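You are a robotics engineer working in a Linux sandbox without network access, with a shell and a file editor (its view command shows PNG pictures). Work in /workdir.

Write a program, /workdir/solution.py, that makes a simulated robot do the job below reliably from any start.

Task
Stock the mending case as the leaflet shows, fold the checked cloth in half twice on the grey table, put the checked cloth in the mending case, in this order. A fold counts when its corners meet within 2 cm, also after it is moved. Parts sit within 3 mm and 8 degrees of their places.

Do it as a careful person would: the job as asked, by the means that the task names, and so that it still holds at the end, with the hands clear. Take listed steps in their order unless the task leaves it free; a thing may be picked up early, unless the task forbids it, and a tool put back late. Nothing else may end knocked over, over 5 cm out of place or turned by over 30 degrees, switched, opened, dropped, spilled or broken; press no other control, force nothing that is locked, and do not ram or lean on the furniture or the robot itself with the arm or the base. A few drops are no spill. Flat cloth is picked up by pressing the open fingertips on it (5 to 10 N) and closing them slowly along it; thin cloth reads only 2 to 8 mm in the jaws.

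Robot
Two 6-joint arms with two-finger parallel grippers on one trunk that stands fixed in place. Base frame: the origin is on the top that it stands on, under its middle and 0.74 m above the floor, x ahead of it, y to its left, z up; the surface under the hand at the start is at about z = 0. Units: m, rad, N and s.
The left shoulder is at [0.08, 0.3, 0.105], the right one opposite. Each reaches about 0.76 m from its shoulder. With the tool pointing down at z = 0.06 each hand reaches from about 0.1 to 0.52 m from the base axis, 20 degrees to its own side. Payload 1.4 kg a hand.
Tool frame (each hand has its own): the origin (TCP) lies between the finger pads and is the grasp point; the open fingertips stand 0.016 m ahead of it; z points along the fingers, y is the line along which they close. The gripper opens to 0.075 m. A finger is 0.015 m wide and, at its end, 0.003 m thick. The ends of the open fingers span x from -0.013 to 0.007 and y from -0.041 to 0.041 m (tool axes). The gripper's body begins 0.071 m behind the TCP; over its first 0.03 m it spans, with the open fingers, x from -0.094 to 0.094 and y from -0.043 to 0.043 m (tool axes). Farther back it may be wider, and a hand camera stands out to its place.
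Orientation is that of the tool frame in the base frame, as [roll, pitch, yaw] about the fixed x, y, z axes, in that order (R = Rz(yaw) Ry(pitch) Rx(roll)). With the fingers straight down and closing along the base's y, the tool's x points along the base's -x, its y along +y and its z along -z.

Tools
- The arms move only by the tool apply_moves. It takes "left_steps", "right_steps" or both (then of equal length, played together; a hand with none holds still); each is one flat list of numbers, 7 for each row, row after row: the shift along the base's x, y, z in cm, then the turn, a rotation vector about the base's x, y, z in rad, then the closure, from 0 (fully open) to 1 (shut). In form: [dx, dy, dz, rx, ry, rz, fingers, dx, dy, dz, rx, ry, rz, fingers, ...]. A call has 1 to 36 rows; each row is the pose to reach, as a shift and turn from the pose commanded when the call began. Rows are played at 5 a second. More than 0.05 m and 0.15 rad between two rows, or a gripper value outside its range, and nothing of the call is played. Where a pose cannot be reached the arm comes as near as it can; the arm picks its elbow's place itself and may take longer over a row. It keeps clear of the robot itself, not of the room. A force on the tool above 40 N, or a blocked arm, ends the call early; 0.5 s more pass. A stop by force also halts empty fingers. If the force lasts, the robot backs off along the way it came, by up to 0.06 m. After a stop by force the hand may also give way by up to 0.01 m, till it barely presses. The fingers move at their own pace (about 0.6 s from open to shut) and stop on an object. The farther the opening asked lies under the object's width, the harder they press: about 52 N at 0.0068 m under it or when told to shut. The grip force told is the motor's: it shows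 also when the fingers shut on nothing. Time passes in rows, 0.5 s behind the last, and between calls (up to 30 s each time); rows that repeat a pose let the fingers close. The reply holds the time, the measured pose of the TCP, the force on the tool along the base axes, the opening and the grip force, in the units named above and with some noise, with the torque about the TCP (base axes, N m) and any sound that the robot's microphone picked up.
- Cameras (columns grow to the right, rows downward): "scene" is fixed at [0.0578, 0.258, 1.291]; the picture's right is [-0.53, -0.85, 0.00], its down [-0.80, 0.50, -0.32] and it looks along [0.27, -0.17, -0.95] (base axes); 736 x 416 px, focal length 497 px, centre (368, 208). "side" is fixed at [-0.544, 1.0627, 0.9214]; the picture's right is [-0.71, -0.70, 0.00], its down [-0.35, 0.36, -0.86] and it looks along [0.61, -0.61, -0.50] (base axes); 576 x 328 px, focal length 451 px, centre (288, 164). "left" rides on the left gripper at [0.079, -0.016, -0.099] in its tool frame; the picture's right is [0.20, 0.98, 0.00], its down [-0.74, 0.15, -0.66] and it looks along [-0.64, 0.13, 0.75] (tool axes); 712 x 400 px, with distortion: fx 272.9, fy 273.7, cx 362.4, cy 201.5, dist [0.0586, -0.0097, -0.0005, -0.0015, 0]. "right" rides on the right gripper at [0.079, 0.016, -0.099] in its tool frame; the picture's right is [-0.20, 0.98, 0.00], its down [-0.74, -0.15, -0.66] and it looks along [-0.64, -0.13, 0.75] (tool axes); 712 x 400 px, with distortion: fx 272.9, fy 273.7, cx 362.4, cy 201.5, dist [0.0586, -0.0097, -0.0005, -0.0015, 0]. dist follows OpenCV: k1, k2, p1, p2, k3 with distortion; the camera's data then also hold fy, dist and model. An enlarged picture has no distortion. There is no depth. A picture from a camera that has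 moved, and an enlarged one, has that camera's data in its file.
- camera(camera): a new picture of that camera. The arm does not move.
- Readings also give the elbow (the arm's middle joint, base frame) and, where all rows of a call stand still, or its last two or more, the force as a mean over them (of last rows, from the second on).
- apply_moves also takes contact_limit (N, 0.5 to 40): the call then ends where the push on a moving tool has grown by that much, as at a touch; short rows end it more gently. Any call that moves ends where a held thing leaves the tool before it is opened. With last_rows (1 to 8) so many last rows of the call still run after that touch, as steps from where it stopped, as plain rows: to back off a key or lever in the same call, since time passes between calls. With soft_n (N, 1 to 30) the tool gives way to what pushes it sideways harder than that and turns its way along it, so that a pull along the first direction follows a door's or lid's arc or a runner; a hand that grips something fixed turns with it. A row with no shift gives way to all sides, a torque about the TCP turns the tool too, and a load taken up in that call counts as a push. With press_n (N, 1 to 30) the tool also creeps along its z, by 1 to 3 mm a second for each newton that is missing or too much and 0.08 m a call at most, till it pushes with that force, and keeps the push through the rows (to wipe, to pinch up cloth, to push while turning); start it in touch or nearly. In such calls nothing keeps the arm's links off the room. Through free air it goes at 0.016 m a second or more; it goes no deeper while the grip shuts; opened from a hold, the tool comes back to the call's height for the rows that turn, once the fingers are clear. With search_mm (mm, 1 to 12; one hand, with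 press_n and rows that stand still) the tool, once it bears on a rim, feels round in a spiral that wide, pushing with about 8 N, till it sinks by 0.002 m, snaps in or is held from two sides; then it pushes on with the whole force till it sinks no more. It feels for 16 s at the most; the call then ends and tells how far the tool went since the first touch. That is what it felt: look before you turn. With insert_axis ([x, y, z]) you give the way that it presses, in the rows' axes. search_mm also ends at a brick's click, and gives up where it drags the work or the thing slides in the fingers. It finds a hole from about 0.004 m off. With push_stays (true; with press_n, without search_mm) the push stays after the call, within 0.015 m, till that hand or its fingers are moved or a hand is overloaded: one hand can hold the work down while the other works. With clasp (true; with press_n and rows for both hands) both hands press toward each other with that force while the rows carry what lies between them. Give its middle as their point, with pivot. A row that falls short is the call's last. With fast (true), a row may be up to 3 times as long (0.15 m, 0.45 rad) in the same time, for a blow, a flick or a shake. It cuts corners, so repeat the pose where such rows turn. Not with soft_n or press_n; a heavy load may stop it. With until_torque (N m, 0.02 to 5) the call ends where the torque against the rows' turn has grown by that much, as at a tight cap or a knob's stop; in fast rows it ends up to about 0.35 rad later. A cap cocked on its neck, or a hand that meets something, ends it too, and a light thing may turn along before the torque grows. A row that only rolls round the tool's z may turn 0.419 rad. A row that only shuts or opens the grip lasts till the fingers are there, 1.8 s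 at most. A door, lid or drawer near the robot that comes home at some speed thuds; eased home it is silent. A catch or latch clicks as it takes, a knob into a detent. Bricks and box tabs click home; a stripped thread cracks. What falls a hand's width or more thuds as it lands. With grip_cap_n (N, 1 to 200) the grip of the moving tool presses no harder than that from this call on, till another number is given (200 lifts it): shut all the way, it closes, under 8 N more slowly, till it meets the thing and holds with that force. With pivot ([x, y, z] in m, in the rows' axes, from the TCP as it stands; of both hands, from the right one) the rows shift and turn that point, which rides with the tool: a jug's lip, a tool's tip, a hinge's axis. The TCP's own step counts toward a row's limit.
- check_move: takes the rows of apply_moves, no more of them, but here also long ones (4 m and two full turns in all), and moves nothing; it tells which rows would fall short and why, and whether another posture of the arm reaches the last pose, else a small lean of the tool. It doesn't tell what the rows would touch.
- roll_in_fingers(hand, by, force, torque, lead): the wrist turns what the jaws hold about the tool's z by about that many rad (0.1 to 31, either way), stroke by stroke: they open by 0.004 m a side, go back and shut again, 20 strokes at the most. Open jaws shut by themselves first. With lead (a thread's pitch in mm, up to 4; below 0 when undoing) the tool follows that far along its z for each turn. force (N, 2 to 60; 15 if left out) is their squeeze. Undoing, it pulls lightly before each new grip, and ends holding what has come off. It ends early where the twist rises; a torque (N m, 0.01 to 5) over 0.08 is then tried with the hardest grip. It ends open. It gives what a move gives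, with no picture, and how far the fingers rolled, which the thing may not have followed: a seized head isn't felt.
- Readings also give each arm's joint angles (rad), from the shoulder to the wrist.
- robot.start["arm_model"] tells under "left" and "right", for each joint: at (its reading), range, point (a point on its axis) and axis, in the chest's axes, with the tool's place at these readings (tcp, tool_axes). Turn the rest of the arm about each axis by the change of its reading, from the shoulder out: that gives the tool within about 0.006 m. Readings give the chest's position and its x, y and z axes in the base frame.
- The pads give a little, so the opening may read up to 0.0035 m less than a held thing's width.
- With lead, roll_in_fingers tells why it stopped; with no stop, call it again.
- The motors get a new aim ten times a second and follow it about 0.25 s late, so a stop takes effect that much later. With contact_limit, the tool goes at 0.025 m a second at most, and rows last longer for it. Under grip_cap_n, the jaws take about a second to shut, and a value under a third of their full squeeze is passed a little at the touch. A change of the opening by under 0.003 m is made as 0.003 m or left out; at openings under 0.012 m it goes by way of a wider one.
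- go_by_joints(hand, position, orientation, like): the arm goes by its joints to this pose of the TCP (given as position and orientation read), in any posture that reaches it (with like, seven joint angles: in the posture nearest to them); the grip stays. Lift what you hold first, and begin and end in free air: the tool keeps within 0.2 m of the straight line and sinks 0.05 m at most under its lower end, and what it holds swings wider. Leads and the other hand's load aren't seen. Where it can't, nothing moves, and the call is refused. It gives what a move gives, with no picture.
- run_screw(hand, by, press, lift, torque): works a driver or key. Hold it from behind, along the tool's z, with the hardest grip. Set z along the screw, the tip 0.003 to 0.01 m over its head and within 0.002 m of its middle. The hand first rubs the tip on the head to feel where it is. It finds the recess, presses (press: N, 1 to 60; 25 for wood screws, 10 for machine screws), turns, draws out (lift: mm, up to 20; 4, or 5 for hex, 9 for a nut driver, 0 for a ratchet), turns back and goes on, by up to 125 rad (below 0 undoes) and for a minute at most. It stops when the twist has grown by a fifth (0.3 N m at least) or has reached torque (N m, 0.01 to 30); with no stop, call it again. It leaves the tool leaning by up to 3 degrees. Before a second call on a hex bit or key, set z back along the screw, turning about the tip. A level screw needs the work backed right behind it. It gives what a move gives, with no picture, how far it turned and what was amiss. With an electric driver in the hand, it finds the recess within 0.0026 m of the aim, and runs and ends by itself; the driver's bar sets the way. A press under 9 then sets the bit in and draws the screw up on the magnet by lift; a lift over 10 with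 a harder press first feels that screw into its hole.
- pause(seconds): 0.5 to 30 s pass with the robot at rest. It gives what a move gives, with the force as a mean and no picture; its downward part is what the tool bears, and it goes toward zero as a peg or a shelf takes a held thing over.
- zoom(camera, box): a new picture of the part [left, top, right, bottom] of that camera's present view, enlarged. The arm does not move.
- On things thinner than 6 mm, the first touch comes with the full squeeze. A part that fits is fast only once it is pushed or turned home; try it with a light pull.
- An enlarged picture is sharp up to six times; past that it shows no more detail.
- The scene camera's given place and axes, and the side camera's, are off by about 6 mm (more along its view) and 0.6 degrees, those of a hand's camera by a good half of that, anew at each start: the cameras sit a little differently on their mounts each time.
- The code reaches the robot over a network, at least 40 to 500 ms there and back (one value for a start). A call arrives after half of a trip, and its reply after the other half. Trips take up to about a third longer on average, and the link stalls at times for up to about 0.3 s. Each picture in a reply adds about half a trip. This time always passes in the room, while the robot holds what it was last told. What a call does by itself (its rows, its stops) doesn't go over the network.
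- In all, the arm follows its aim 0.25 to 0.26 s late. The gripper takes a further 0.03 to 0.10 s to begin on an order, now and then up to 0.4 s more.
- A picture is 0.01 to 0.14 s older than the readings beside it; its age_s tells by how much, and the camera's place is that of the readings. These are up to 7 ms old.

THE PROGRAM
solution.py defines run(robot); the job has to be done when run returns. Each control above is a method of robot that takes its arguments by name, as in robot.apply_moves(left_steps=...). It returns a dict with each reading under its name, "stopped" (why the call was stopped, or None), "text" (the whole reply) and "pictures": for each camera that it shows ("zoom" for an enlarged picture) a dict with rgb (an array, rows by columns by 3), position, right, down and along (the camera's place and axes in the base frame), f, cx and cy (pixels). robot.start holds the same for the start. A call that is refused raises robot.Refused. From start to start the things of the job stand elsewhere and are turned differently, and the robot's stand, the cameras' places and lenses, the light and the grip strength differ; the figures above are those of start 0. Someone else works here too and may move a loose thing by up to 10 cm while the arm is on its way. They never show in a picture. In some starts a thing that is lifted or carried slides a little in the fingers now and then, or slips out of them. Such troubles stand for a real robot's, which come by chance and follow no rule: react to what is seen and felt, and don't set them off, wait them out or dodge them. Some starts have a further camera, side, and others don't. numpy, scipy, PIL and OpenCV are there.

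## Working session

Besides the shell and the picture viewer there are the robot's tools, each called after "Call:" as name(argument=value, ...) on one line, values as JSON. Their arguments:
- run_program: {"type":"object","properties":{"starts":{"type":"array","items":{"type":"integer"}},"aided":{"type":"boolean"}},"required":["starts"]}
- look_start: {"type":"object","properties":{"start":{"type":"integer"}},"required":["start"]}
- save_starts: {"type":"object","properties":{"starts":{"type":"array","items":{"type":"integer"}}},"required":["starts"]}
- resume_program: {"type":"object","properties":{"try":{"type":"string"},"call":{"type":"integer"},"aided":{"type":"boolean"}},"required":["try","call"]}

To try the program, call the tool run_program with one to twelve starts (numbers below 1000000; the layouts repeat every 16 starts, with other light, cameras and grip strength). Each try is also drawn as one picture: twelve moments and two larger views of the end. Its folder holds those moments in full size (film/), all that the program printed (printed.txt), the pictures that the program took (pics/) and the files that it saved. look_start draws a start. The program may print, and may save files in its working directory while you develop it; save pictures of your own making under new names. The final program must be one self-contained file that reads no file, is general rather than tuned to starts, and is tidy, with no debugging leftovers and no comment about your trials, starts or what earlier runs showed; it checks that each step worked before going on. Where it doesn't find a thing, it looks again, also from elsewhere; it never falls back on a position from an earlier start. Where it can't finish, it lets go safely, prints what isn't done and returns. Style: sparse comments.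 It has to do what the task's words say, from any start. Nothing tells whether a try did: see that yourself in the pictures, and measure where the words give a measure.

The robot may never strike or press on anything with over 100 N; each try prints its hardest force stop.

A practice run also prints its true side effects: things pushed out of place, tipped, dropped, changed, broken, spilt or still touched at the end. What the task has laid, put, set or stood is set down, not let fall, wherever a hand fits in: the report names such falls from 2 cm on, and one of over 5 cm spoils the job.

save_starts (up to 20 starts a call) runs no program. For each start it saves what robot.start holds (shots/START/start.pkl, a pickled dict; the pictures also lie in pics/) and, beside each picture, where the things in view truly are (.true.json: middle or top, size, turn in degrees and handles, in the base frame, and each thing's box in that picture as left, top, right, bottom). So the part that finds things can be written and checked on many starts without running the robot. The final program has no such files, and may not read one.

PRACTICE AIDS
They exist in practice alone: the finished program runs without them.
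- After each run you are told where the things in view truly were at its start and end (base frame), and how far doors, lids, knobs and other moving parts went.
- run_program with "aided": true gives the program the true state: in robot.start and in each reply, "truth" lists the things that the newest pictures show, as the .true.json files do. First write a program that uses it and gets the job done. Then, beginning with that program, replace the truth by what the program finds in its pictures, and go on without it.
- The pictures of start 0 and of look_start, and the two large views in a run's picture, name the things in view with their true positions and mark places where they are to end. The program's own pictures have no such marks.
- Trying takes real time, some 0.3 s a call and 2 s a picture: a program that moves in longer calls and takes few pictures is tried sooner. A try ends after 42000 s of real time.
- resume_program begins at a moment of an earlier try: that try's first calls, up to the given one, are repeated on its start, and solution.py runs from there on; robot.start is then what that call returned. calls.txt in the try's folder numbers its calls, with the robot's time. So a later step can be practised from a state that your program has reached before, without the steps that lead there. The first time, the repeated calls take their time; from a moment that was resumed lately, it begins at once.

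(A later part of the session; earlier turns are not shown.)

View /workdir/v/a.png

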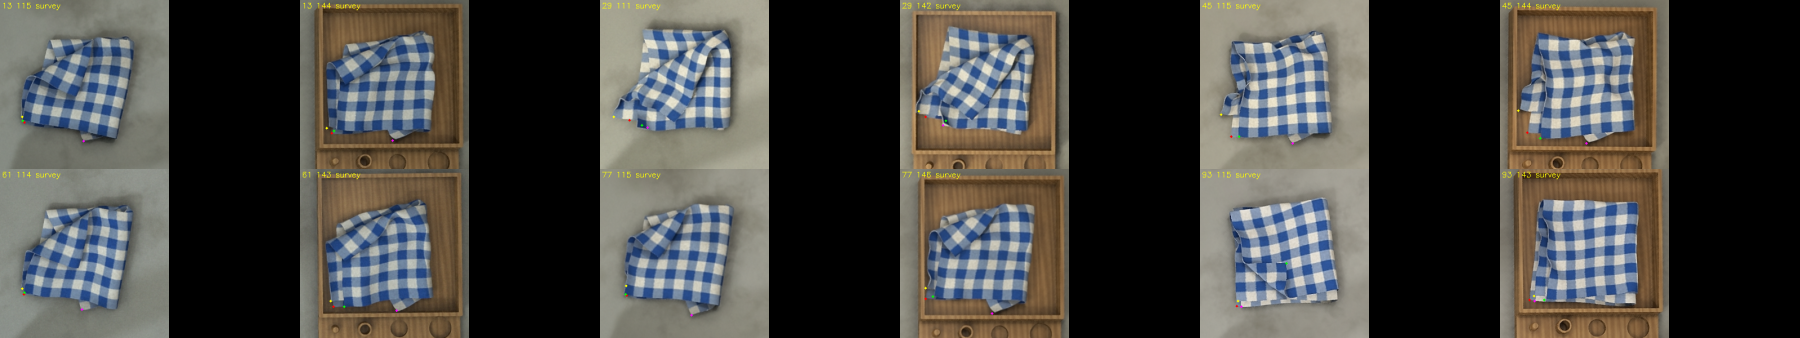

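```bash
cd /workdir && cp src/7_cloth.py old/7_cloth_v1.py
python3 - <<'E'
from ed import *
between('7_cloth.py','def edge_offset(',None,'''def find_corner(views, guess, along, across, reach=.03):
    """The corner near the guess from which the cloth extends along and across; None if there is none."""
    for outside, inside, step, turns in ((reach + .02, reach + .04, .002, span(.24, .06)), (.02, .06, .0007, span(.15, .025))):
        steps = np.arange(-outside, inside, step)
        fits = []
        for turn in turns:
            axes = np.array([along, across]) @ rot(turn * Z).T
            evidence = cloth_evidence(views, guess + grid(steps, steps) @ axes).reshape(len(steps), -1) * step ** 2
            sums = evidence[::-1, ::-1].cumsum(0).cumsum(1)[::-1, ::-1]
            offset = steps[[*np.unravel_index(sums.argmax(), sums.shape)]] - step / 2
            fits.append((sums.max() - evidence.clip(0).sum(), (evidence > 0).sum() * step ** 2, offset, axes))
        _, area, offset, (along, across) = max(fits, key=lambda fit: fit[0])
        if area < .0004 or offset.min() < .006 - outside:
            return None
        guess = guess + offset @ [along, across]
    return guess


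# ----------------------------------------------------------------- folding

PINCH_FORCE, PIN_FORCE = 9, 3.5
INSET, SPINE_INSET = .018, .035
T = dict(gather2=.035, land=0., rear=.022, hover=.004, k=(.012, .006), apex=(.23, .17), splay=(.15, .62), top=1.2, tilt=.55, drop=.016, stow_tilt=0.)  #D


def squeeze(rig, poses, opening):
    """Shut the fingers slowly while the hands take the poses given for each opening."""
    openings = np.r_[np.linspace(opening, .012, 10)[1:], np.zeros(8)]
    for _ in range(4):
        try:
            return rig.play({arm: ([posed(max(each, .01)) for each in openings], openings)
                             for arm, posed in poses.items()}, grip_cap_n=200)
        except Stopped as stop:
            # Cloth that gives way between the fingers is reported as a lost hold.
            if 'left the tool' not in str(stop):
                raise
            openings = openings[openings <= max(arm.gap for arm in poses)]


class Fold:
    """Both hands bring the far end of the cloth onto its near end.

    Pinching creases the edge so that it stands up as a hem. The end is therefore first laid a little too far,
    taken again by the faces of that hem, and lifted so that its own weight bends the hem flat.
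    """

    def __init__(self, rig, sheet, layers):
        self.rig, self.arms, self.layers = rig, rig.arms, layers
        edge, _, width = min(sheet.edges(), key=lambda each: each[0][0, 0])
        self.onward = edge[:3, 0]
        self.corners = {arm: place(edge) - width / 2 * self.inward(arm) for arm in self.arms}
        self.insets = {rig.left: INSET, rig.right: INSET if layers == 1 else SPINE_INSET}
        self.least_splay = T['splay'][layers - 1]
        self.splays = dict.fromkeys(self.arms, self.least_splay)

    def inward(self, arm):
        return np.cross(Z, self.onward) * (1 if arm is self.rig.left else -1)

    def tool(self, arm, onward, height, tilt=0., opening=0.):
        """The pose with the rear fingertip at this place from the hand's corner; a tilt points the fingers back."""
        turn = rot(tilt * np.cross(Z, self.onward))
        matrix = turn @ hand_down(heading(self.inward(arm)), self.splays[arm])
        point = self.corners[arm] + self.insets[arm] * self.inward(arm) + onward * self.onward
        return at_tip(point + (height + .006 * abs(matrix[2, 0])) * Z + opening / 2 * turn @ self.onward, matrix)

    def go(self, *stops, arms=None, step=.012):
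        self.rig.carry({arm: [self.tool(arm, *stop) for stop in stops] for arm in arms or self.arms}, step)

    def see_corners(self, arms, toward, reach=.03):
        for arm in arms:
            corner = find_corner([arm.look()], self.corners[arm], toward * self.onward, self.inward(arm), reach)
            dev_corner(arm, corner)  #D
            if corner is None:
                raise Trouble('a corner of the cloth is not where it should be')
            self.corners[arm] = corner

    def spacing(self):
        return norm(self.corners[self.rig.left] - self.corners[self.rig.right])

    def aim_at_near_end(self, spacing, reach):
        """Take the near corners as the goal, as far as the spacing of the held ones allows."""
        left, right = self.arms
        self.see_corners(self.arms, -1, reach)
        across = unit(self.corners[right] - self.corners[left])
        self.onward = np.cross(across, Z)
        if self.layers == 1:
            self.corners[left] = self.corners[left] + (self.spacing() - spacing) / 2 * across
        self.corners[right] = self.corners[left] + spacing * across

    def until_held(self, take, least_gap):
        arms = self.arms
        for attempt in range(4):
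            take(arms, attempt)
            dev('GAP', *[arm.gap * 1000 for arm in self.arms])  #D
            arms = [arm for arm in self.arms if arm.gap < least_gap]
            if not arms:
                return
        raise Trouble('the fingers did not catch the cloth')

    def approach(self):
        for arm in self.arms:
            while not arm.reaches(np.array([self.tool(arm, -.005, height) for height in (0, .04)]), .12).all():
                self.splays[arm] += .05
                if self.splays[arm] > .85:
                    raise Trouble('the cloth is out of reach')
        for arm in self.arms:
            arm.set_opening(.04)
            arm.travel(shifted(self.tool(arm, .015, .04), -.07 * (self.layers - 1) * self.inward(arm)))
        dev_probe(self)  #D

    def pinch(self, arms, attempt):
        """Gather the edge between one fingertip on the cloth and one beside it."""
        gather = (.032, T['gather2'])[self.layers - 1] + .002 * attempt
        outside, tilt = .002 + .003 * self.layers, -.01 - .02 * self.layers
        opening = gather + outside
        for arm in arms:
            arm.set_opening(opening)
        self.go((-outside, .04, tilt, opening), arms=arms)
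        self.see_corners(arms, 1)
        for arm in arms:
            arm.settle(self.tool(arm, -outside, .002 + .005 * self.layers, tilt, opening))
        self.rig.play({arm: ([arm.pressing(self.tool(arm, -outside, 0, tilt, opening), PINCH_FORCE * share)
                              for share in (0, .3, .6, 1, 1)], None) for arm in arms})
        squeeze(self.rig, {arm: lambda gap, arm=arm: arm.pressing(self.tool(arm, -outside, 0, tilt, gap), PINCH_FORCE)
                           for arm in arms}, opening)
        self.go((0, 0), (.004, .012), arms=arms, step=.006)

    def turn_over(self, crease):
        """Draw the cloth straight toward the place of the crease, and lay the held end past the near one."""
        spacing, apex = self.spacing(), T['apex'][self.layers - 1]
        self.go((.03, .08))
        self.onward, self.splays = -X, dict.fromkeys(self.arms, self.least_splay)
        self.corners = {arm: crease - (.4 - apex) * X - spacing / 2 * self.inward(arm) for arm in self.arms}
        self.go((apex - .36, apex, .3), (apex - .4, apex, .5), (-.13, .13, .3))
        self.aim_at_near_end(spacing, .06)
        self.go((-.09, .08, .3))
        self.aim_at_near_end(spacing, .03)
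        self.go((T['land'] - .025, .04, .3), (T['land'], .006 + .003 * self.layers, .3))

    def pin_and_open(self, onward, tilt, opening, arms):
        """Hold the cloth down with the rear finger while the front one opens."""
        openings = np.r_[0, 0, np.linspace(0, opening, 8)]
        forces = np.minimum(2 * np.arange(10), PIN_FORCE)
        self.rig.play({arm: ([arm.pressing(self.tool(arm, onward, 0, tilt, gap), force)
                              for gap, force in zip(openings, forces)], openings) for arm in arms})

    def raise_hem(self):
        """Let go of the pinched ridge and stroke it open."""
        land = T['land']
        self.pin_and_open(land, .3, .04, self.arms)
        self.go(*[(land - back, height, .3, .04) for back, height in ((0, .006), (.008, .012), (.015, .04))], step=.006)
        self.rig.play({arm: (line(arm.goal, self.tool(arm, land - .012, .03, -.04), 1, 1, 6), 0) for arm in self.arms})
        self.go((land - .012, .006, -.04), step=.008)
        self.pin_and_open(land - .012, -.04, .05, self.arms)
        self.corners = {arm: corner + (land + .025) * self.onward for arm, corner in self.corners.items()}

    def take_hem(self, arms, attempt):
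        rear, hover, tilt, opening = -T['rear'] - .008 * attempt, T['hover'] + .0025 * (self.layers - 1), -.08, .045 + .008 * attempt
        for arm in arms:
            arm.set_opening(max(opening, .05))
        self.rig.carry({arm: [shifted(arm.tool, height * Z) for height in (.006, .05)] for arm in arms}, .008)
        self.see_corners(arms, -1)
        dev_cloth('hem')  #D
        for arm in arms:
            arm.follow(line(arm.goal, self.tool(arm, rear, .03, tilt, opening), .01), opening)
            arm.settle(self.tool(arm, rear, hover, tilt, opening), .008)
            arm.look()  #D
        squeeze(self.rig, {arm: partial(self.tool, arm, rear, hover, tilt) for arm in arms}, opening)

    def lay(self):
        spacing, short = self.spacing(), T['k'][self.layers - 1]
        self.corners = {arm: corner - (T['land'] + .025) * self.onward for arm, corner in self.corners.items()}
        self.go((-.01, .04, .2), (-.13, .14, T['top']), (-.09, .09, T['tilt']))
        self.aim_at_near_end(spacing, .03)
        dev_held(self.arms)  #D
        height = T['drop'] + .003 * (self.layers - 1)
        self.go((-short - .015, height + .04, T['tilt']), (-short, height, T['tilt']))
        self.rig.play({arm: ([arm.goal] * 3, .012) for arm in self.arms})
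        self.go((.014 - short, height + .013, T['tilt']), (.015 - short, height + .05, T['tilt']), step=.005)
        self.rig.carry({arm: [shifted(arm.goal, .03 * Z - .07 * (self.layers - 1) * self.inward(arm))] for arm in self.arms})

    def make(self, crease):
        self.approach()
        self.until_held(self.pinch, (1.3, 2.4)[self.layers - 1] * LAYER)
        self.turn_over(crease)
        self.raise_hem()
        self.until_held(self.take_hem, .6 * LAYER)
        self.lay()


class Folder:
    """Folds the cloth and lays it in the case."""

    def __init__(self, rig):
        self.rig, self.room, self.sheet = rig, rig.room, None
        self.tray = self.room.case @ pose(TRAY_MIDDLE, rot(PI / 2 * Z))
        self.lane = max(self.tray[1, 3] + .34, 0) * Y

    def survey(self):
        """See all of the cloth, with a hand camera too where the scene camera's sight is blocked."""
        rig = self.rig
        area = self.sheet.points(.04) if self.sheet else self.room.free_spots(.05)
        views = []
        for attempt in range(5):
            if attempt < 2:
                for arm in rig.arms:
                    arm.stand_aside(area)
                views = [rig.look(area + .3 * (area - area.mean(0)))]
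            else:
                views.append(self.look_closer(area[cloth_evidence(views, area) == 0] if self.sheet else area))
            self.sheet = find_sheet(views, self.room)
            area = self.sheet.points(.015) if self.sheet else self.room.free_spots(.05)
            if self.sheet and (cloth_evidence(views, area) == 0).mean() <= .02 * attempt:
                dev_cloth(self.sheet)  #D
                return self.sheet
        raise Trouble('the cloth was not found')

    def look_closer(self, points):
        arm = self.rig.left if points[:, 1].mean() > 0 else self.rig.right
        tools = arm.viewpoints(points.mean(0), (.26, .42), 800, .03)
        tools = tools[tools[:, 2, 3] > .11]
        arm.go_to_any(tools[np.argsort(.01 * arm.effort(tools) - arm.sees(tools, points).mean(1))])
        return arm.look()

    def slide(self, goal, turn):
        """Slide the cloth under the open fingertips to the goal, and turn it there."""
        arm, middle = self.rig.left, place(self.sheet.frame)
        yaws = heading(arm.outward(goal)) + np.array([-.5, -.5, .5]) * turn
        choices = (at_tip([middle, goal, goal], hand_down(yaws, lean + 0 * yaws)) for lean in (0, .15, .3, .5))
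        stops = next((tools for tools in choices if arm.reaches(tools, .1).all()), None)
        if stops is None:
            raise Trouble('the cloth is out of reach')
        arm.set_opening(OPEN)
        arm.travel(shifted(stops[0], .06 * Z))
        arm.glide(shifted(stops[0], .01 * Z), .01)
        way = [stops[0]] * 3 + line(*stops[:2], .01) + line(*stops[1:], turn=.07) + [stops[2]] * 2
        arm.follow([arm.pressing(tool, min(2 * row, 3)) for row, tool in enumerate(way)])
        arm.glide(shifted(stops[2], .06 * Z), .01)
        self.sheet.frame = stops[2] @ inverse(stops[0]) @ self.sheet.frame

    def arrange(self, goal, side, facing):
        """Bring the cloth to the goal, with the edge that now faces side facing the given way."""
        for _ in range(4):
            side = -min(self.sheet.edges(), key=lambda each: each[0][:3, 0] @ side)[0][:3, 0]
            turn = np.arctan2(np.cross(side, facing)[2], side @ facing)
            if abs(turn) < .12 and norm(place(self.sheet.frame) - goal) < .02:
                return
            self.slide(goal, turn)
            side = facing
            self.survey()
        raise Trouble('the cloth does not slide')

    def fold(self, layers):
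        fold = Fold(self.rig, self.sheet, layers)
        fold.make(.51 * X + self.lane)
        self.sheet = Sheet(pose(np.mean([*fold.corners.values()], 0) + CLOTH / 4 * X), [CLOTH / 2, CLOTH / layers])
        self.survey()

    def stow(self):
        """Draw the folded cloth over the case's side wall by its closed edge."""
        rig, arm, tray = self.rig, self.rig.right, self.tray
        rig.left.stand_aside(grid(np.linspace(.1, .55, 8), np.linspace(-.4, .2, 12), [0]))
        edge, length, width = max(self.sheet.edges(), key=lambda each: each[0][:3, 0] @ tray[:3, 0])
        tilt, opening = T['stow_tilt'], .05

        def tool(frame, inward, height, gap=0.):
            turn = rot(-tilt * Y)
            return frame @ at_tip([inward, 0, height] + gap / 2 * turn @ X, turn @ hand_down(-PI / 2))

        arm.set_opening(opening)
        arm.travel(tool(edge, -.015, .05, opening))
        arm.settle(tool(edge, -.015, .004, opening))
        arm.glide(tool(edge, .008 * tilt, .004, opening), .005)
        arm.look(); dev_cloth('beside')  #D
        squeeze(rig, {arm: partial(tool, edge, .008 * tilt, .004)}, opening)
        arm.look(); dev_cloth('shut'); dev('GAP', arm.gap * 1000)  #D
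        rig.carry({arm: [tool(edge, -.01, .04), *(tool(tray, inward - length / 2, height) for inward, height in
                                                  ((.2, .055), (.13, .055), (.025, .04), (.005, .022)))]})
        arm.look(); dev_cloth('laid')  #D
        arm.follow([tool(tray, .005 - length / 2, .022, gap) for gap in (.012, .02, .03)], [.012, .02, .03])
        arm.withdraw()
        self.sheet = Sheet(tray, [length, width])
''')
sub('7_cloth.py','LAYER = .00105','CLOTH, LAYER = .333, .00105')
sub('1_geometry.py','import cached_property','import cached_property, partial')
E
cat >> src/dev_hooks.py <<'E'
def true_corners(rig):
    for c in D['truth']:
        if c['name'] == 'mending case' and 'top' in c: D['tcase'] = np.array([c['top'][0] - .18, c['top'][1], 0])
    for c in D['truth']:
        if c['name'] == 'checked cloth' and 'tcase' in D: return apply(rig.room.case, np.array(c['own_corners']) - D['tcase'])
def dev_corner(arm, corner):
    C = true_corners(arm.rig)
    if corner is None: dev('corner', arm.side, None)
    elif C is not None:
        e = (C - corner) * 1000; dev('corner', arm.side[0], traceback.extract_stack()[-3].name, *[f'{i}:{x[0]:.0f},{x[1]:.0f},{x[2]:.0f}' for i, x in enumerate(e) if norm(x) < 45])
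def dev_held(arms):
    C = true_corners(arms[0].rig)
    if C is not None: dev('held', *[f'{a.side[0]}{i}:{x[0]:.0f},{x[1]:.0f},{x[2]:.0f}' for a in arms for i, x in enumerate(apply(inverse(a.tool), C) * 1000) if norm(x) < 70], 'gaps', *[a.gap * 1000 for a in arms])
def dev_probe(f):
    if f.layers != 2 or not T.get('probe'): return
    keep_ = dict(f.splays)
    for s in (.45, .55, .65, .75):
        f.splays = dict.fromkeys(f.arms, s); out = []
        for stop in ((0, 0), (0, .17, .5), (.2, .01, .3), (.23, .01, 0), (.1, .14, 1.2), (.22, .02, .55)):
            st = {}
            for a in f.arms: st.update(a.steps(a.aim_for(a.leaning(line(a.goal, f.tool(a, *stop), 1, 1, 10))), np.full(10, .04)))
            t = f.rig.call('check_move', **st)['text']; out.append('ok' if 'fall short' not in t else t[t.index('fall short'):][10:90])
        dev('probe', s, out)
    f.splays = keep_
E
python3 - <<'E'
p='/workdir/src/dev_hooks.py'; s=open(p).read()
s=s.replace("D['truth'] = reply.get('truth', [])\n","D['truth'] = reply.get('truth', []); rig.room.case is not None and true_corners(rig)\n"); open(p,'w').write(s)
E
cat > x/c10.py <<'E'

def run(robot):
  try:
    n,rig=ready(robot); i=n//16; T.update(probe=i==0,stow_tilt=(.75,.4,0)[i%3]); f=Folder(rig)
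    f.survey(); f.fold(1); save_state(f,rig,'fold1'); f.arrange(.34*X+f.lane,X,-Y); save_state(f,rig,'turned'); f.fold(2); save_state(f,rig,'fold2')
    f.arrange(flat(apply(f.tray,.26*X)),X,-Y); save_state(f,rig,'slid'); f.stow(); f.survey()
  except Exception as e: dev('CRASH',repr(e),[(x.name,x.lineno) for x in traceback.extract_tb(e.__traceback__)])
E
python3 bx.py x/c10.py
cat > t34.py <<'E'
from devlib import *
import itertools
rig=state('034_start29/state_fold1.pkl').rig
def fine(a,t,gap=.04):
    b=np.vstack([finger_balls(gap),HAND_BALLS*a.mirror]); return apply(t,b[:,:3]),b[:,3]
for lane in (0,.2):
  for s in (.5,.62,.75):
    T['splay']=(.15,s); f=Fold(rig,Sheet(pose([.34,lane,0]),[.335,.172]),2); out=[]
    for stop in ((0,0),(0,.17,.5),(.2,.01,.3),(.25,.004,0),(.1,.14,1.2),(.22,.02,.55)):
        ts=[f.tool(a,*stop) for a in rig.arms]; (p,r),(q,u)=[fine(a,t) for a,t in zip(rig.arms,ts)]
        out.append(f"{(norm(p[:,None]-q)-r[:,None]-u).min()*1000:.0f}/"+'/'.join(f'{a.clearance([t],.01,alone=True)[0]*1000:.0f}' for a,t in zip(rig.arms,ts)))
    print(lane,s,out)
L=[(.382,.236,-4),(.328,.08,15),(.271,-.038,19),(.317,-.015,19),(.279,-.079,8),(.359,.212,19),(.396,.238,3),(.301,-.07,3),(.33,.132,7),(.33,.042,27),(.328,.103,-1),(.318,-.07,2),(.348,.183,9),(.33,.07,-2),(.365,.214,2),(.33,.198,11)]
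for i,(x,y,d) in enumerate(L):
    f=Fold(rig,Sheet(pose([x,y,0],rot(np.radians(d)*Z)),[.335,.335]),1); o=[]
    for arm in rig.arms:
        while not arm.reaches(np.array([f.tool(arm,-.005,h) for h in (0,.04)]),.12).all() and f.splays[arm]<1.2: f.splays[arm]+=.05
        o+=[round(f.splays[arm],2),np.round(f.corners[arm][:2],2).tolist()]
    print(i,*o,[t['own_corners'][0][:2] for t in truth(i) if 'own_corners' in t][0])
E
python3 t34.py
```

```text
2021 lines
0 0.5 ['13/4/4', '13/60/64', '13/12/12', '13/8/8', '13/60/64', '13/20/20']
0 0.62 ['39/4/4', '39/60/64', '39/12/11', '39/8/8', '39/60/64', '39/20/14']
0 0.75 ['67/1/-2', '67/60/64', '67/12/-7', '67/8/2', '67/60/64', '67/20/-1']
0.2 0.5 ['13/4/-1000', '13/60/-1000', '13/12/12', '13/8/8', '13/60/64', '13/20/20']
0.2 0.62 ['39/4/-1000', '39/60/-1000', '39/12/12', '39/8/8', '39/60/64', '39/20/20']
0.2 0.75 ['67/4/-1000', '67/60/64', '67/12/12', '67/8/8', '67/60/64', '67/20/20']
0 1.2 [0.56, 0.39] 0.9 [0.54, 0.06] [0.227, 0.417]
1 0.15 [0.45, 0.29] 1.2 [0.53, -0.04] [0.124, 0.201]
2 0.15 [0.37, 0.17] 0.15 [0.48, -0.14] [0.059, 0.07]
3 0.15 [0.42, 0.2] 1.2 [0.53, -0.12] [0.105, 0.092]
4 0.15 [0.42, 0.11] 0.15 [0.47, -0.22] [0.092, 0.068]
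5 0.15 [0.46, 0.42] 1.2 [0.57, 0.11] [0.146, 0.317]
6 1.2 [0.55, 0.41] 1.2 [0.57, 0.08] [0.222, 0.401]
7 0.15 [0.46, 0.11] 0.15 [0.48, -0.23] [0.126, 0.091]
8 0.15 [0.48, 0.32] 0.8 [0.52, -0.01] [0.145, 0.28]
9 0.15 [0.4, 0.27] 1.2 [0.56, -0.03] [0.105, 0.118]
10 0.15 [0.5, 0.27] 0.35 [0.49, -0.07] [0.164, 0.275]
11 0.25 [0.48, 0.1] 0.15 [0.49, -0.23] [0.147, 0.096]
12 0.15 [0.49, 0.37] 1.2 [0.54, 0.04] [0.157, 0.325]
13 0.15 [0.5, 0.23] 0.25 [0.49, -0.1] [0.168, 0.244]
14 1.2 [0.53, 0.39] 1.0 [0.54, 0.05] [0.194, 0.38]
15 0.15 [0.46, 0.39] 1.2 [0.53, 0.07] [0.136, 0.335]
```

```bash
cd /workdir && python3 - <<'E'
from ed import *
f='7_cloth.py'
between(f,'    def approach(self):','        for arm in self.arms:\n            arm.set_opening(.04)','''    def within_reach(self, most_splay):
        """Splay the hands as far as they need to reach their corners; returns whether that is enough."""
        for arm in self.arms:
            while not arm.reaches(np.array([self.tool(arm, 0, height) for height in (0, .04)]), .12).all():
                self.splays[arm] += .04
                if self.splays[arm] > most_splay:
                    return False
        return True

    def approach(self):
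''')
between(f,'    def slide(self, goal, turn):','    def arrange(','''    def slide(self, goal, turn):
        """Slide and turn the cloth under the open fingertips."""
        arm, middle = self.rig.left, place(self.sheet.frame)
        yaws = heading(arm.outward(goal)) + np.array([-.5, .5]) * turn
        choices = (at_tip([middle, goal], hand_down(yaws, np.full(2, lean))) for lean in (0, .15, .3, .5))
        start, end = next((tools for tools in choices if arm.reaches(tools, .1).all()), (None, None))
        if start is None:
            raise Trouble('the cloth is out of reach')
        arm.set_opening(OPEN)
        arm.travel(shifted(start, .06 * Z))
        arm.glide(shifted(start, .01 * Z), .01)
        way = [start] * 3 + line(start, end, .01, .07) + [end] * 2
        arm.follow([arm.pressing(tool, min(2 * row, 3)) for row, tool in enumerate(way)])
        arm.glide(shifted(end, .06 * Z), .01)
        self.sheet.frame = end @ inverse(start) @ self.sheet.frame

''')
sub(f,'''        fold = Fold(self.rig, self.sheet, layers)
''','''        beside_case = self.tray[1, 3] + .14 + CLOTH / 2 / layers
        goal = np.array([.31, max(beside_case, 0), 0])
        if layers == 2:
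            self.arrange(.34 * X + self.lane, X, X)
            self.arrange(.34 * X + self.lane, X, -Y)
        for most_splay in (.4, .64, .72):
            fold = Fold(self.rig, self.sheet, layers)
            if fold.within_reach(most_splay):
                break
            self.slide(goal, -heading(-fold.onward))
            self.survey()
        else:
            raise Trouble('the cloth is out of reach')
        dev('splays', *fold.splays.values()); save_state(self, self.rig, f'ready{layers}')  #D
''')
E
cat > x/c10.py <<'E'

def run(robot):
  try:
    n,rig=ready(robot); T.update(probe=n==13,stow_tilt=(.75,.4,0)[n%3]); f=Folder(rig)
    f.survey(); f.fold(1); save_state(f,rig,'fold1'); f.fold(2); save_state(f,rig,'fold2')
    f.arrange(flat(apply(f.tray,.26*X)),X,-Y); save_state(f,rig,'slid'); f.stow(); f.survey()
  except Exception as e: dev('CRASH',repr(e),[(x.name,x.lineno) for x in traceback.extract_tb(e.__traceback__)])
E
python3 bx.py x/c10.py; python3 -m pyflakes solution.py 2>&1 | head
```

```text
2038 lines
python3.13: No module named pyflakes
```

Call:
run_program(starts=[13,9,6], aided=true)

```text
start 13: the program ran to its end; ended at 130 s after 68 calls; force stops 0; side effects: none; picture: runs/038_start13/film.png
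truly, at the start (base frame, m): cotton spool middle [0.056, -0.473, 0.017], turned -27.0 degrees; cotton spool middle [0.288, -0.62, 0.017], turned 107.0 degrees; cotton spool middle [0.468, -0.498, 0.017], turned 150.0 degrees; cotton spool middle [0.14, -0.47, 0.017], turned 128.0 degrees; cotton spool middle [0.198, -0.545, 0.017], turned -156.0 degrees; pin pot middle [0.396, -0.567, 0.013], turned 113.0 degrees; thimble middle [0.585, -0.343, 0.011], turned 150.0 degrees; needle tube middle [0.487, -0.581, 0.031], turned -117.0 degrees; tape measure middle [0.256, -0.475, 0.008], turned 70.0 degrees; checked cloth middle [0.334, 0.066, 0.001], its own corners [[0.168, 0.244, 0.002], [0.159, -0.089, 0.001], [0.491, -0.105, 0.001], [0.5, 0.229, 0.001]], 100% lying open; grey table top [0.298, -0.07, 0.0], turned -90.0 degrees; mending case top [0.391, -0.292, 0.005], turned -90.0 degrees; mending kit leaflet middle [0.613, 0.055, 0.143], turned -87.0 degrees
truly, at the end (base frame, m): cotton spool middle [0.056, -0.473, 0.017], turned -27.0 degrees; cotton spool middle [0.288, -0.62, 0.017], turned 107.0 degrees; cotton spool middle [0.468, -0.498, 0.017], turned 150.0 degrees; cotton spool middle [0.198, -0.545, 0.017], turned -156.0 degrees; pin pot middle [0.396, -0.567, 0.013], turned 113.0 degrees; thimble middle [0.585, -0.343, 0.011], turned 150.0 degrees; needle tube middle [0.487, -0.581, 0.031], turned -117.0 degrees; tape measure middle [0.256, -0.475, 0.008], turned 70.0 degrees; checked cloth middle [0.44, 0.06, 0.002], its own corners [[0.341, 0.219, 0.002], [0.386, -0.11, 0.001], [0.372, -0.109, 0.003], [0.345, 0.219, 0.01]], 53% lying open; grey table top [0.298, -0.07, 0.0], turned -90.0 degrees; mending case top [0.391, -0.292, 0.005], turned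 -90.0 degrees; mending case middle [0.348, -0.292, 0.017], turned -90.0 degrees; mending kit leaflet middle [0.616, 0.055, 0.144], turned -87.0 degrees

start 9: the program ran to its end; ended at 201 s after 114 calls; force stops 0; side effects: none; picture: runs/038_start9/film.png
truly, at the start (base frame, m): cotton spool middle [0.367, -0.557, 0.017], turned -92.0 degrees; cotton spool middle [0.422, -0.606, 0.017], turned 103.0 degrees; cotton spool middle [0.454, -0.67, 0.017], turned 170.0 degrees; cotton spool middle [0.14, -0.508, 0.017], turned 2.0 degrees; cotton spool middle [0.188, -0.489, 0.017], turned 12.0 degrees; pin pot middle [0.661, -0.443, 0.013], turned 84.0 degrees; thimble middle [0.395, -0.515, 0.011], turned 91.0 degrees; needle tube middle [0.45, -0.559, 0.031], turned -173.0 degrees; tape measure middle [0.298, -0.525, 0.008], turned -175.0 degrees; checked cloth middle [0.336, 0.042, 0.001], its own corners [[0.105, 0.118, 0.002], [0.256, -0.179, 0.001], [0.555, -0.034, 0.001], [0.404, 0.264, 0.001]], 100% lying open; grey table top [0.348, -0.12, 0.0], turned -90.0 degrees; mending case top [0.441, -0.342, 0.005], turned -90.0 degrees; mending kit leaflet middle [0.66, 0.069, 0.143], turned -92.0 degrees; mending case middle [0.398, -0.342, 0.017], turned -90.0 degrees
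truly, at the end (base frame, m): cotton spool middle [0.367, -0.557, 0.017], turned -92.0 degrees; cotton spool middle [0.422, -0.606, 0.017], turned 103.0 degrees; cotton spool middle [0.454, -0.67, 0.017], turned 170.0 degrees; cotton spool middle [0.14, -0.508, 0.017], turned 2.0 degrees; cotton spool middle [0.188, -0.489, 0.017], turned 12.0 degrees; pin pot middle [0.661, -0.443, 0.013], turned 84.0 degrees; thimble middle [0.395, -0.515, 0.011], turned 91.0 degrees; needle tube middle [0.45, -0.559, 0.031], turned -173.0 degrees; tape measure middle [0.298, -0.525, 0.008], turned -175.0 degrees; checked cloth middle [0.32, -0.004, 0.003], its own corners [[0.126, 0.13, 0.001], [0.209, -0.194, 0.001], [0.508, -0.06, 0.001], [0.457, 0.158, 0.001]], 87% lying open; grey table top [0.348, -0.12, 0.0], turned -90.0 degrees; mending case top [0.441, -0.342, 0.005], turned -90.0 degrees; mending case middle [0.398, -0.342, 0.017], turned -90.0 degrees

start 6: the program ran to its end; ended at 380 s after 233 calls; force stops 0; side effects: pressing cloth is still touched; picture: runs/038_start6/film.png
truly, at the start (base frame, m): cotton spool middle [0.381, -0.362, 0.017], turned -148.0 degrees; cotton spool middle [0.199, -0.219, 0.017], turned 176.0 degrees; cotton spool middle [0.358, -0.48, 0.017], turned -150.0 degrees; cotton spool middle [0.137, -0.377, 0.017], turned 28.0 degrees; cotton spool middle [0.444, -0.449, 0.017], turned 179.0 degrees; pin pot middle [0.237, -0.303, 0.013], turned 19.0 degrees; thimble middle [0.129, -0.243, 0.011], turned -41.0 degrees; needle tube middle [0.496, -0.3, 0.031], turned -67.0 degrees; tape measure middle [0.555, -0.318, 0.008], turned -37.0 degrees; checked cloth middle [0.4, 0.235, 0.001], its own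 corners [[0.222, 0.401, 0.002], [0.237, 0.067, 0.001], [0.569, 0.076, 0.001], [0.554, 0.409, 0.001]], 100% lying open; grey table top [0.348, 0.08, 0.0], turned -90.0 degrees; mending case top [0.441, -0.142, 0.005], turned -90.0 degrees; mending case middle [0.398, -0.142, 0.017], turned -90.0 degrees; mending kit leaflet middle [0.666, 0.253, 0.143], turned -89.0 degrees
truly, at the end (base frame, m): cotton spool middle [0.381, -0.362, 0.017], turned -148.0 degrees; cotton spool middle [0.199, -0.219, 0.017], turned 176.0 degrees; cotton spool middle [0.358, -0.48, 0.017], turned -150.0 degrees; cotton spool middle [0.137, -0.377, 0.017], turned 28.0 degrees; cotton spool middle [0.444, -0.449, 0.017], turned 179.0 degrees; pin pot middle [0.237, -0.303, 0.013], turned 19.0 degrees; thimble middle [0.129, -0.243, 0.011], turned -41.0 degrees; needle tube middle [0.496, -0.3, 0.031], turned -67.0 degrees; checked cloth middle [0.421, 0.177, 0.04], its own corners [[0.418, 0.268, 0.134], [0.307, 0.222, 0.001], [0.305, 0.222, 0.007], [0.411, 0.263, 0.154]], 27% lying open; grey table top [0.348, 0.08, 0.0], turned -90.0 degrees; mending case top [0.441, -0.142, 0.005], turned -90.0 degrees; mending kit leaflet middle [0.666, 0.253, 0.143], turned -89.0 degrees; mending case middle [0.398, -0.142, 0.017], turned -90.0 degrees
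```

```bash
cd /workdir && W=400 ./cg 038 | sed 's/^corner //'
```

```text
== 6
case likeness 0.5902
splays 0.15 0.51
l pinch 3:0,-5,1
r pinch 2:1,1,1
GAP 2.5 2.5
l aim_at_near_end 0:-0,5,2
r aim_at_near_end 1:0,1,1
l aim_at_near_end 0:-1,-3,2
r aim_at_near_end 1:2,-0,1
l take_hem 0:5,-5,1 3:-2,-8,12
r take_hem 1:23,-2,1 2:7,-1,10
hem | 03:-7,-3 z1,12 12:-17,1 z1,10 | max 19 0.015 0.55
GAP 1.5 1.5
l aim_at_near_end 0:-1,-3,2
r aim_at_near_end 1:0,2,1
held l3:4,-0,3 r2:11,1,13 gaps 1.5 1.5
sheet [438. 194.] 0.01 [181. 359.] 0.89 | 03:2,-6 z2,4 12:3,-1 z1,7 | max 6 0.016 0.52
sheet [351. 200.] 0.00 [180. 357.] 0.89 | 03:2,-6 z2,4 12:2,-1 z1,7 | max 6 0.016 0.52
sheet [348. 201.] 0.09 [337. 182.] 0.93 | 03:-6,-3 z2,4 12:-2,-1 z1,5 | max 7 0.016 0.51
sheet [314. 91.] 1.56 [180. 342.] 0.92 | 03:-6,-2 z2,4 12:-2,-1 z1,6 | max 6 0.016 0.51
splays 0.62 0.62
l pinch 0:-1,-3,2 3:-7,-4,4
r pinch
GAP 3.0 3.7
left None
CRASH Trouble('a corner of the cloth is not where it should be') [('run', 2036), ('fold', 1906), ('make', 1823), ('turn_over', 1773), ('aim_at_near_end', 1717), ('see_corners', 1708)]
== 9
case likeness 0.9168
sheet [321. 20.] 0.29 [333. 336.] 0.88 | 124,130,2 218,-191,1 524,-65,1 450,194,1 | max 0 0.037 0.95
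sheet [315. 17.] 0.28 [328. 336.] 0.87 | 120,128,2 211,-193,1 514,-64,1 445,182,1 | max 0 0.04 0.92
sheet [317. 13.] 0.25 [328. 336.] 0.83 | 126,130,1 209,-194,1 508,-60,1 457,158,1 | max 0 0.023 0.87
CRASH Trouble('the cloth is out of reach') [('run', 2036), ('fold', 1904)]
== 13
splays 0.27 0.23
l pinch 3:-1,-0,1
r pinch 2:-2,-0,1
GAP 2.6 2.8
l aim_at_near_end 0:-1,-3,2
r aim_at_near_end 1:1,-1,1
l aim_at_near_end 0:-1,-4,2
r aim_at_near_end 1:1,-1,1
l take_hem 0:10,-2,1 3:2,-6,12
r take_hem 1:25,0,1 2:-0,0,9
hem | 03:-8,-3 z1,12 12:-25,0 z1,9 | max 26 0.016 0.55
GAP 1.6 1.6
l aim_at_near_end 0:-1,-4,2
r aim_at_near_end 1:-0,2,1
held l3:9,1,3 r2:14,-0,8 gaps 1.6 1.6
sheet [443. 49.] 0.11 [178. 340.] 0.91 | 03:4,0 z2,10 12:-14,1 z1,3 | max 14 0.016 0.53
CRASH Trouble('the left arm has no free way') [('run', 2036), ('fold', 1895), ('arrange', 1886), ('slide', 1872), ('travel', 1005)]
```

```bash
cd /workdir && python3 ov.py '038_start[69]' 6 "who=='survey' and k>0" .24; cp v/a.png v/b.png; python3 wv.py '038_start6' 5 380 "cam!='scene' and who in('see_corners','take_hem') and n>125"; python3 - <<'E'
import cv2,numpy as np
a,b=cv2.imread('/workdir/v/a.png'),cv2.imread('/workdir/v/b.png'); w=max(a.shape[1],b.shape[1])
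cv2.imwrite('/workdir/v/a.png',np.vstack([np.pad(x,((0,0),(0,w-x.shape[1]),(0,0))) for x in (b,a)]))
E
cat mont.py; sed -n 92,130p src/3_room.py
```

```text
13
13
import sys,cv2,numpy as np,os
def mont(fs,out,cols=2,w=736,label=True):
    ims=[]
    for f in fs:
        im=cv2.imread(f) if isinstance(f,str) else f
        h=int(w*416/736)
        s=min(w/im.shape[1],h/im.shape[0])
        im=cv2.resize(im,None,fx=s,fy=s,interpolation=cv2.INTER_AREA if s<1 else cv2.INTER_LINEAR)[:h,:w]
        c=np.zeros((h,w,3),np.uint8); c[:im.shape[0],:im.shape[1]]=im
        if label and isinstance(f,str): cv2.putText(c,os.path.basename(f)[:-4],(3,12),0,.45,(0,255,255),1)
        ims.append(c)
    while len(ims)%cols: ims.append(ims[0]*0)
    cv2.imwrite(out,np.vstack([np.hstack(ims[i:i+cols]) for i in range(0,len(ims),cols)]))
if __name__=='__main__':
    mont(sys.argv[4:],sys.argv[1],int(sys.argv[2]),int(sys.argv[3]))
class Room:
    """What stands where, as far as it has been seen."""

    def __init__(self):
        self.table = self.leaflet = self.case = None
        self.parts = []

    def on_table(self, points, margin=0.):
        return (abs(apply(inverse(self.table), points)) < TABLE_HALF - margin)[..., :2].all(-1)

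    def far_distance(self, points):
        """Distance to the leaflet and to the walls that may stand behind and beside the table."""
        local = apply(inverse(self.table), points)
        walls = np.minimum(TABLE_HALF[0] - local[..., 0], TABLE_HALF[1] + .04 - abs(local[..., 1]))
        if self.leaflet is None:
            return walls
        local = apply(inverse(self.leaflet), points)
        slope = unit(LEAFLET[2] - LEAFLET[1])
        local[..., 0] = local[..., 0] * slope[2] - local[..., 2] * slope[0]
        return np.minimum(walls, box_distance(local, [0, -.21, -1], [.15, .21, .29]))

    def distance(self, points, without=None):
        near = self.far_distance(points)
        low = points[..., 2] < .12
        things = [part.distance(points[low]) for part in self.parts if part is not without]
        if self.case is not None:
            things.append(case_distance(apply(inverse(self.case), points[low])))
        near[low] = np.min([near[low]] + things, 0)
        return near

    def in_sight(self, part, eyes):
        """From which places nothing stands before the part."""
        rays = part.middle + unit(eyes - part.middle)[:, None] * np.arange(.02, .16, .01)[:, None]
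        return np.minimum(self.distance(rays, part), body_distance(rays)).min(1) > .008

    def free_spots(self, step):
        spots = apply(self.table, grid(span(TABLE_HALF[0], step), span(TABLE_HALF[1], step), [0]))
        near = [self.far_distance(spots), body_distance(spots), case_distance(apply(inverse(self.case), spots))]
        return spots[np.min(near, 0) > .002]
```

View /workdir/v/a.png

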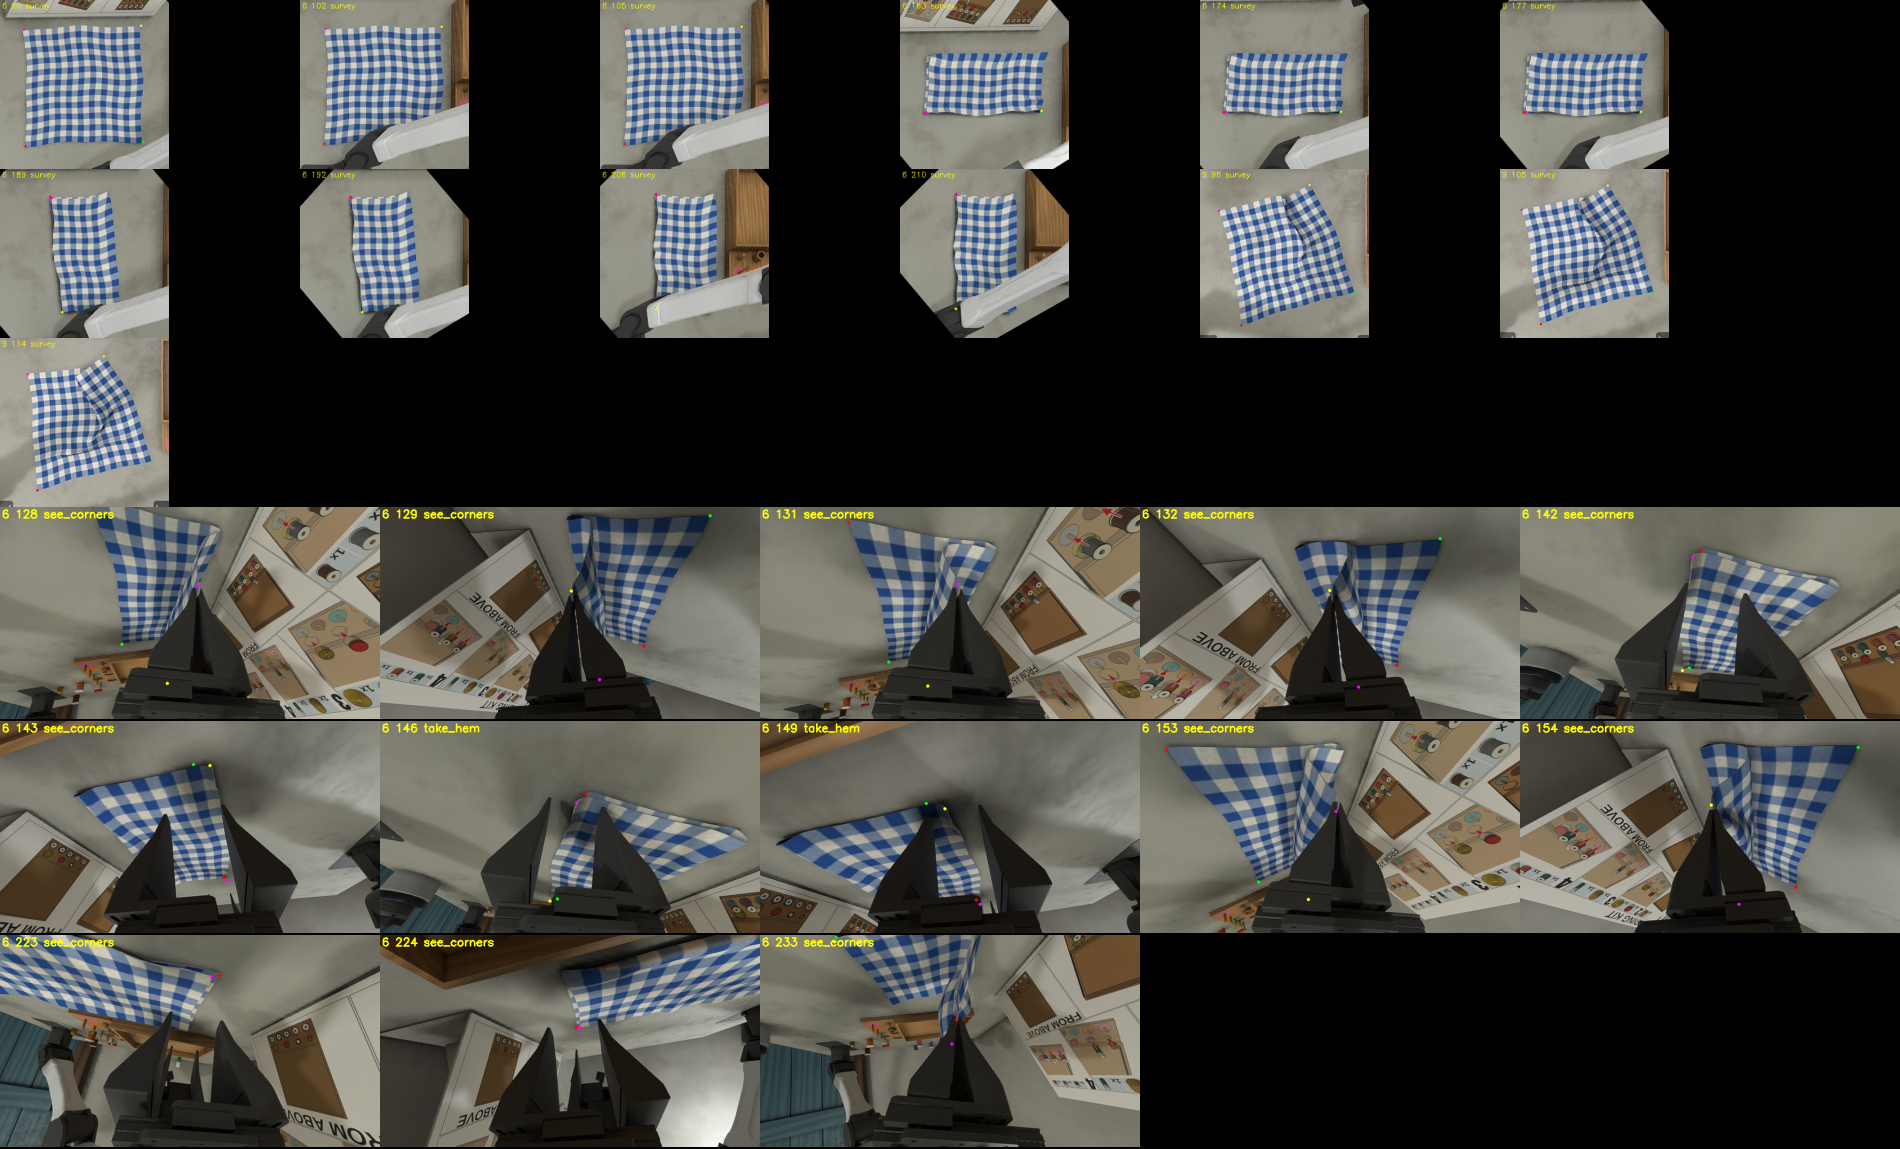

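```bash
cd /workdir && sed -i 's/h=int(w\*416\/736)/h=w if im.shape[0]==im.shape[1] else int(w*416\/736)/' mont.py && python3 - <<'E'
from ed import *
f='7_cloth.py'
between(f,'    def slide(self, goal, turn):','    def stow(','''    def slide(self, goal, turn):
        """Slide and turn the cloth under open fingertips: of both hands while it lies open, or it would wrinkle."""
        rig, middle = self.rig, place(self.sheet.frame)
        motion = pose(goal, rot(turn * Z)) @ pose(-middle)
        spots = {rig.left: .115 * Y, rig.right: -.115 * Y} if self.sheet.size.min() > .7 * CLOTH else {rig.left: 0 * Y}
        count, ways = int(max(norm(goal - middle) / .01, abs(turn) / .06)) + 1, {}
        for arm, spot in spots.items():
            points = middle + spot, apply(motion, middle + spot)
            yaws = heading(arm.outward(points[1])) + np.array([-.5, .5]) * turn
            for lean in (0, .15, .3, .45, .6, .75):
                start, end = tools = at_tip(points, hand_down(yaws, np.full(2, lean)))
                if (arm.reaches(tools, .1) & arm.reaches(shifted(tools, .05 * Z), .05)).all():
                    break
            arm.set_opening(OPEN)
            arm.travel(shifted(start, .05 * Z))
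            ways[arm] = [start] * 3 + line(start, end, 1, PI, count) + [end] * 2
        rig.carry({arm: [shifted(way[0], .01 * Z)] for arm, way in ways.items()})
        rig.play({arm: ([arm.pressing(tool, min(2 * row, 3)) for row, tool in enumerate(way)], None)
                  for arm, way in ways.items()})
        rig.carry({arm: [shifted(way[-1], .05 * Z)] for arm, way in ways.items()})
        self.sheet.frame = motion @ self.sheet.frame

    def arrange(self, goal, side, facing):
        """Bring the cloth to the goal, with the edge that now faces side facing the given way."""
        for attempt in range(5):
            side = -min(self.sheet.edges(), key=lambda each: each[0][:3, 0] @ side)[0][:3, 0]
            turn = np.arctan2(np.cross(side, facing)[2], side @ facing)
            if max(.15 * abs(turn), norm(place(self.sheet.frame) - goal)) < .014 + .004 * attempt:
                return
            self.slide(goal, turn)
            side = facing
            self.survey()
        raise Trouble('the cloth does not slide')

    def fold(self, layers):
        beside_case = max(self.tray[1, 3] + .14 + CLOTH / 2 / layers, 0) * Y
        lane = self.lane if layers == 2 else beside_case
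        along = unit(CLOTH * X + beside_case - lane)
        if layers == 2:
            self.arrange(.33 * X + lane, X, X)
        self.arrange(.315 * X + (lane + beside_case) / 2, (X, Y)[layers - 1], along)
        fold = Fold(self.rig, self.sheet, layers)
        if not fold.within_reach(.75):
            raise Trouble('the cloth is out of reach')
        dev('splays', *fold.splays.values()); save_state(self, self.rig, f'ready{layers}')  #D
        fold.make(.5 * X + lane)
        self.sheet = Sheet(pose(np.mean([*fold.corners.values()], 0) + CLOTH / 4 * X), [CLOTH / 2, CLOTH / layers])
        self.survey()

''')
sub(f,'''    def see_corners(self, arms, toward, reach=.03):
        for arm in arms:
            corner = find_corner([arm.look()], ''','''    def see_corners(self, arms, toward, reach=.03):
        overview = self.rig.look(np.vstack([corner + grid([-.1, .1], [-.1, .1], [0]) for corner in self.corners.values()]))
        for arm in arms:
            corner = find_corner([arm.look(), overview], ''')
sub(f,"(-.13, .13, .3))","(-.125, .11, .3))")
sub(f,"self.go((-.09, .08, .3))","self.go((-.085, .055, .3))")
sub(f,"(-.09, .09, T['tilt'])","(-.08, .06, T['tilt'])")
sub(f,"height + .04, T['tilt']","height + .025, T['tilt']")
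sub(f,".03, -.04), 1, 1, 6)",".03, -.08), 1, 1, 6)"); sub(f,".006, -.04), step",".006, -.08), step"); sub(f,"land - .012, -.04, .05","land - .012, -.08, .05")
sub(f,"(self.layers - 1), -.08, .045","(self.layers - 1), -.03, .045"); sub(f,"hover=.004","hover=.003")
E
python3 bx.py x/c10.py; for n in 6 9; do cp runs/038_start$n/state_rig.pkl rigs/$n.pkl; done; python3 bx.py x/c10.py
```

```text
2041 lines
2041 lines
```

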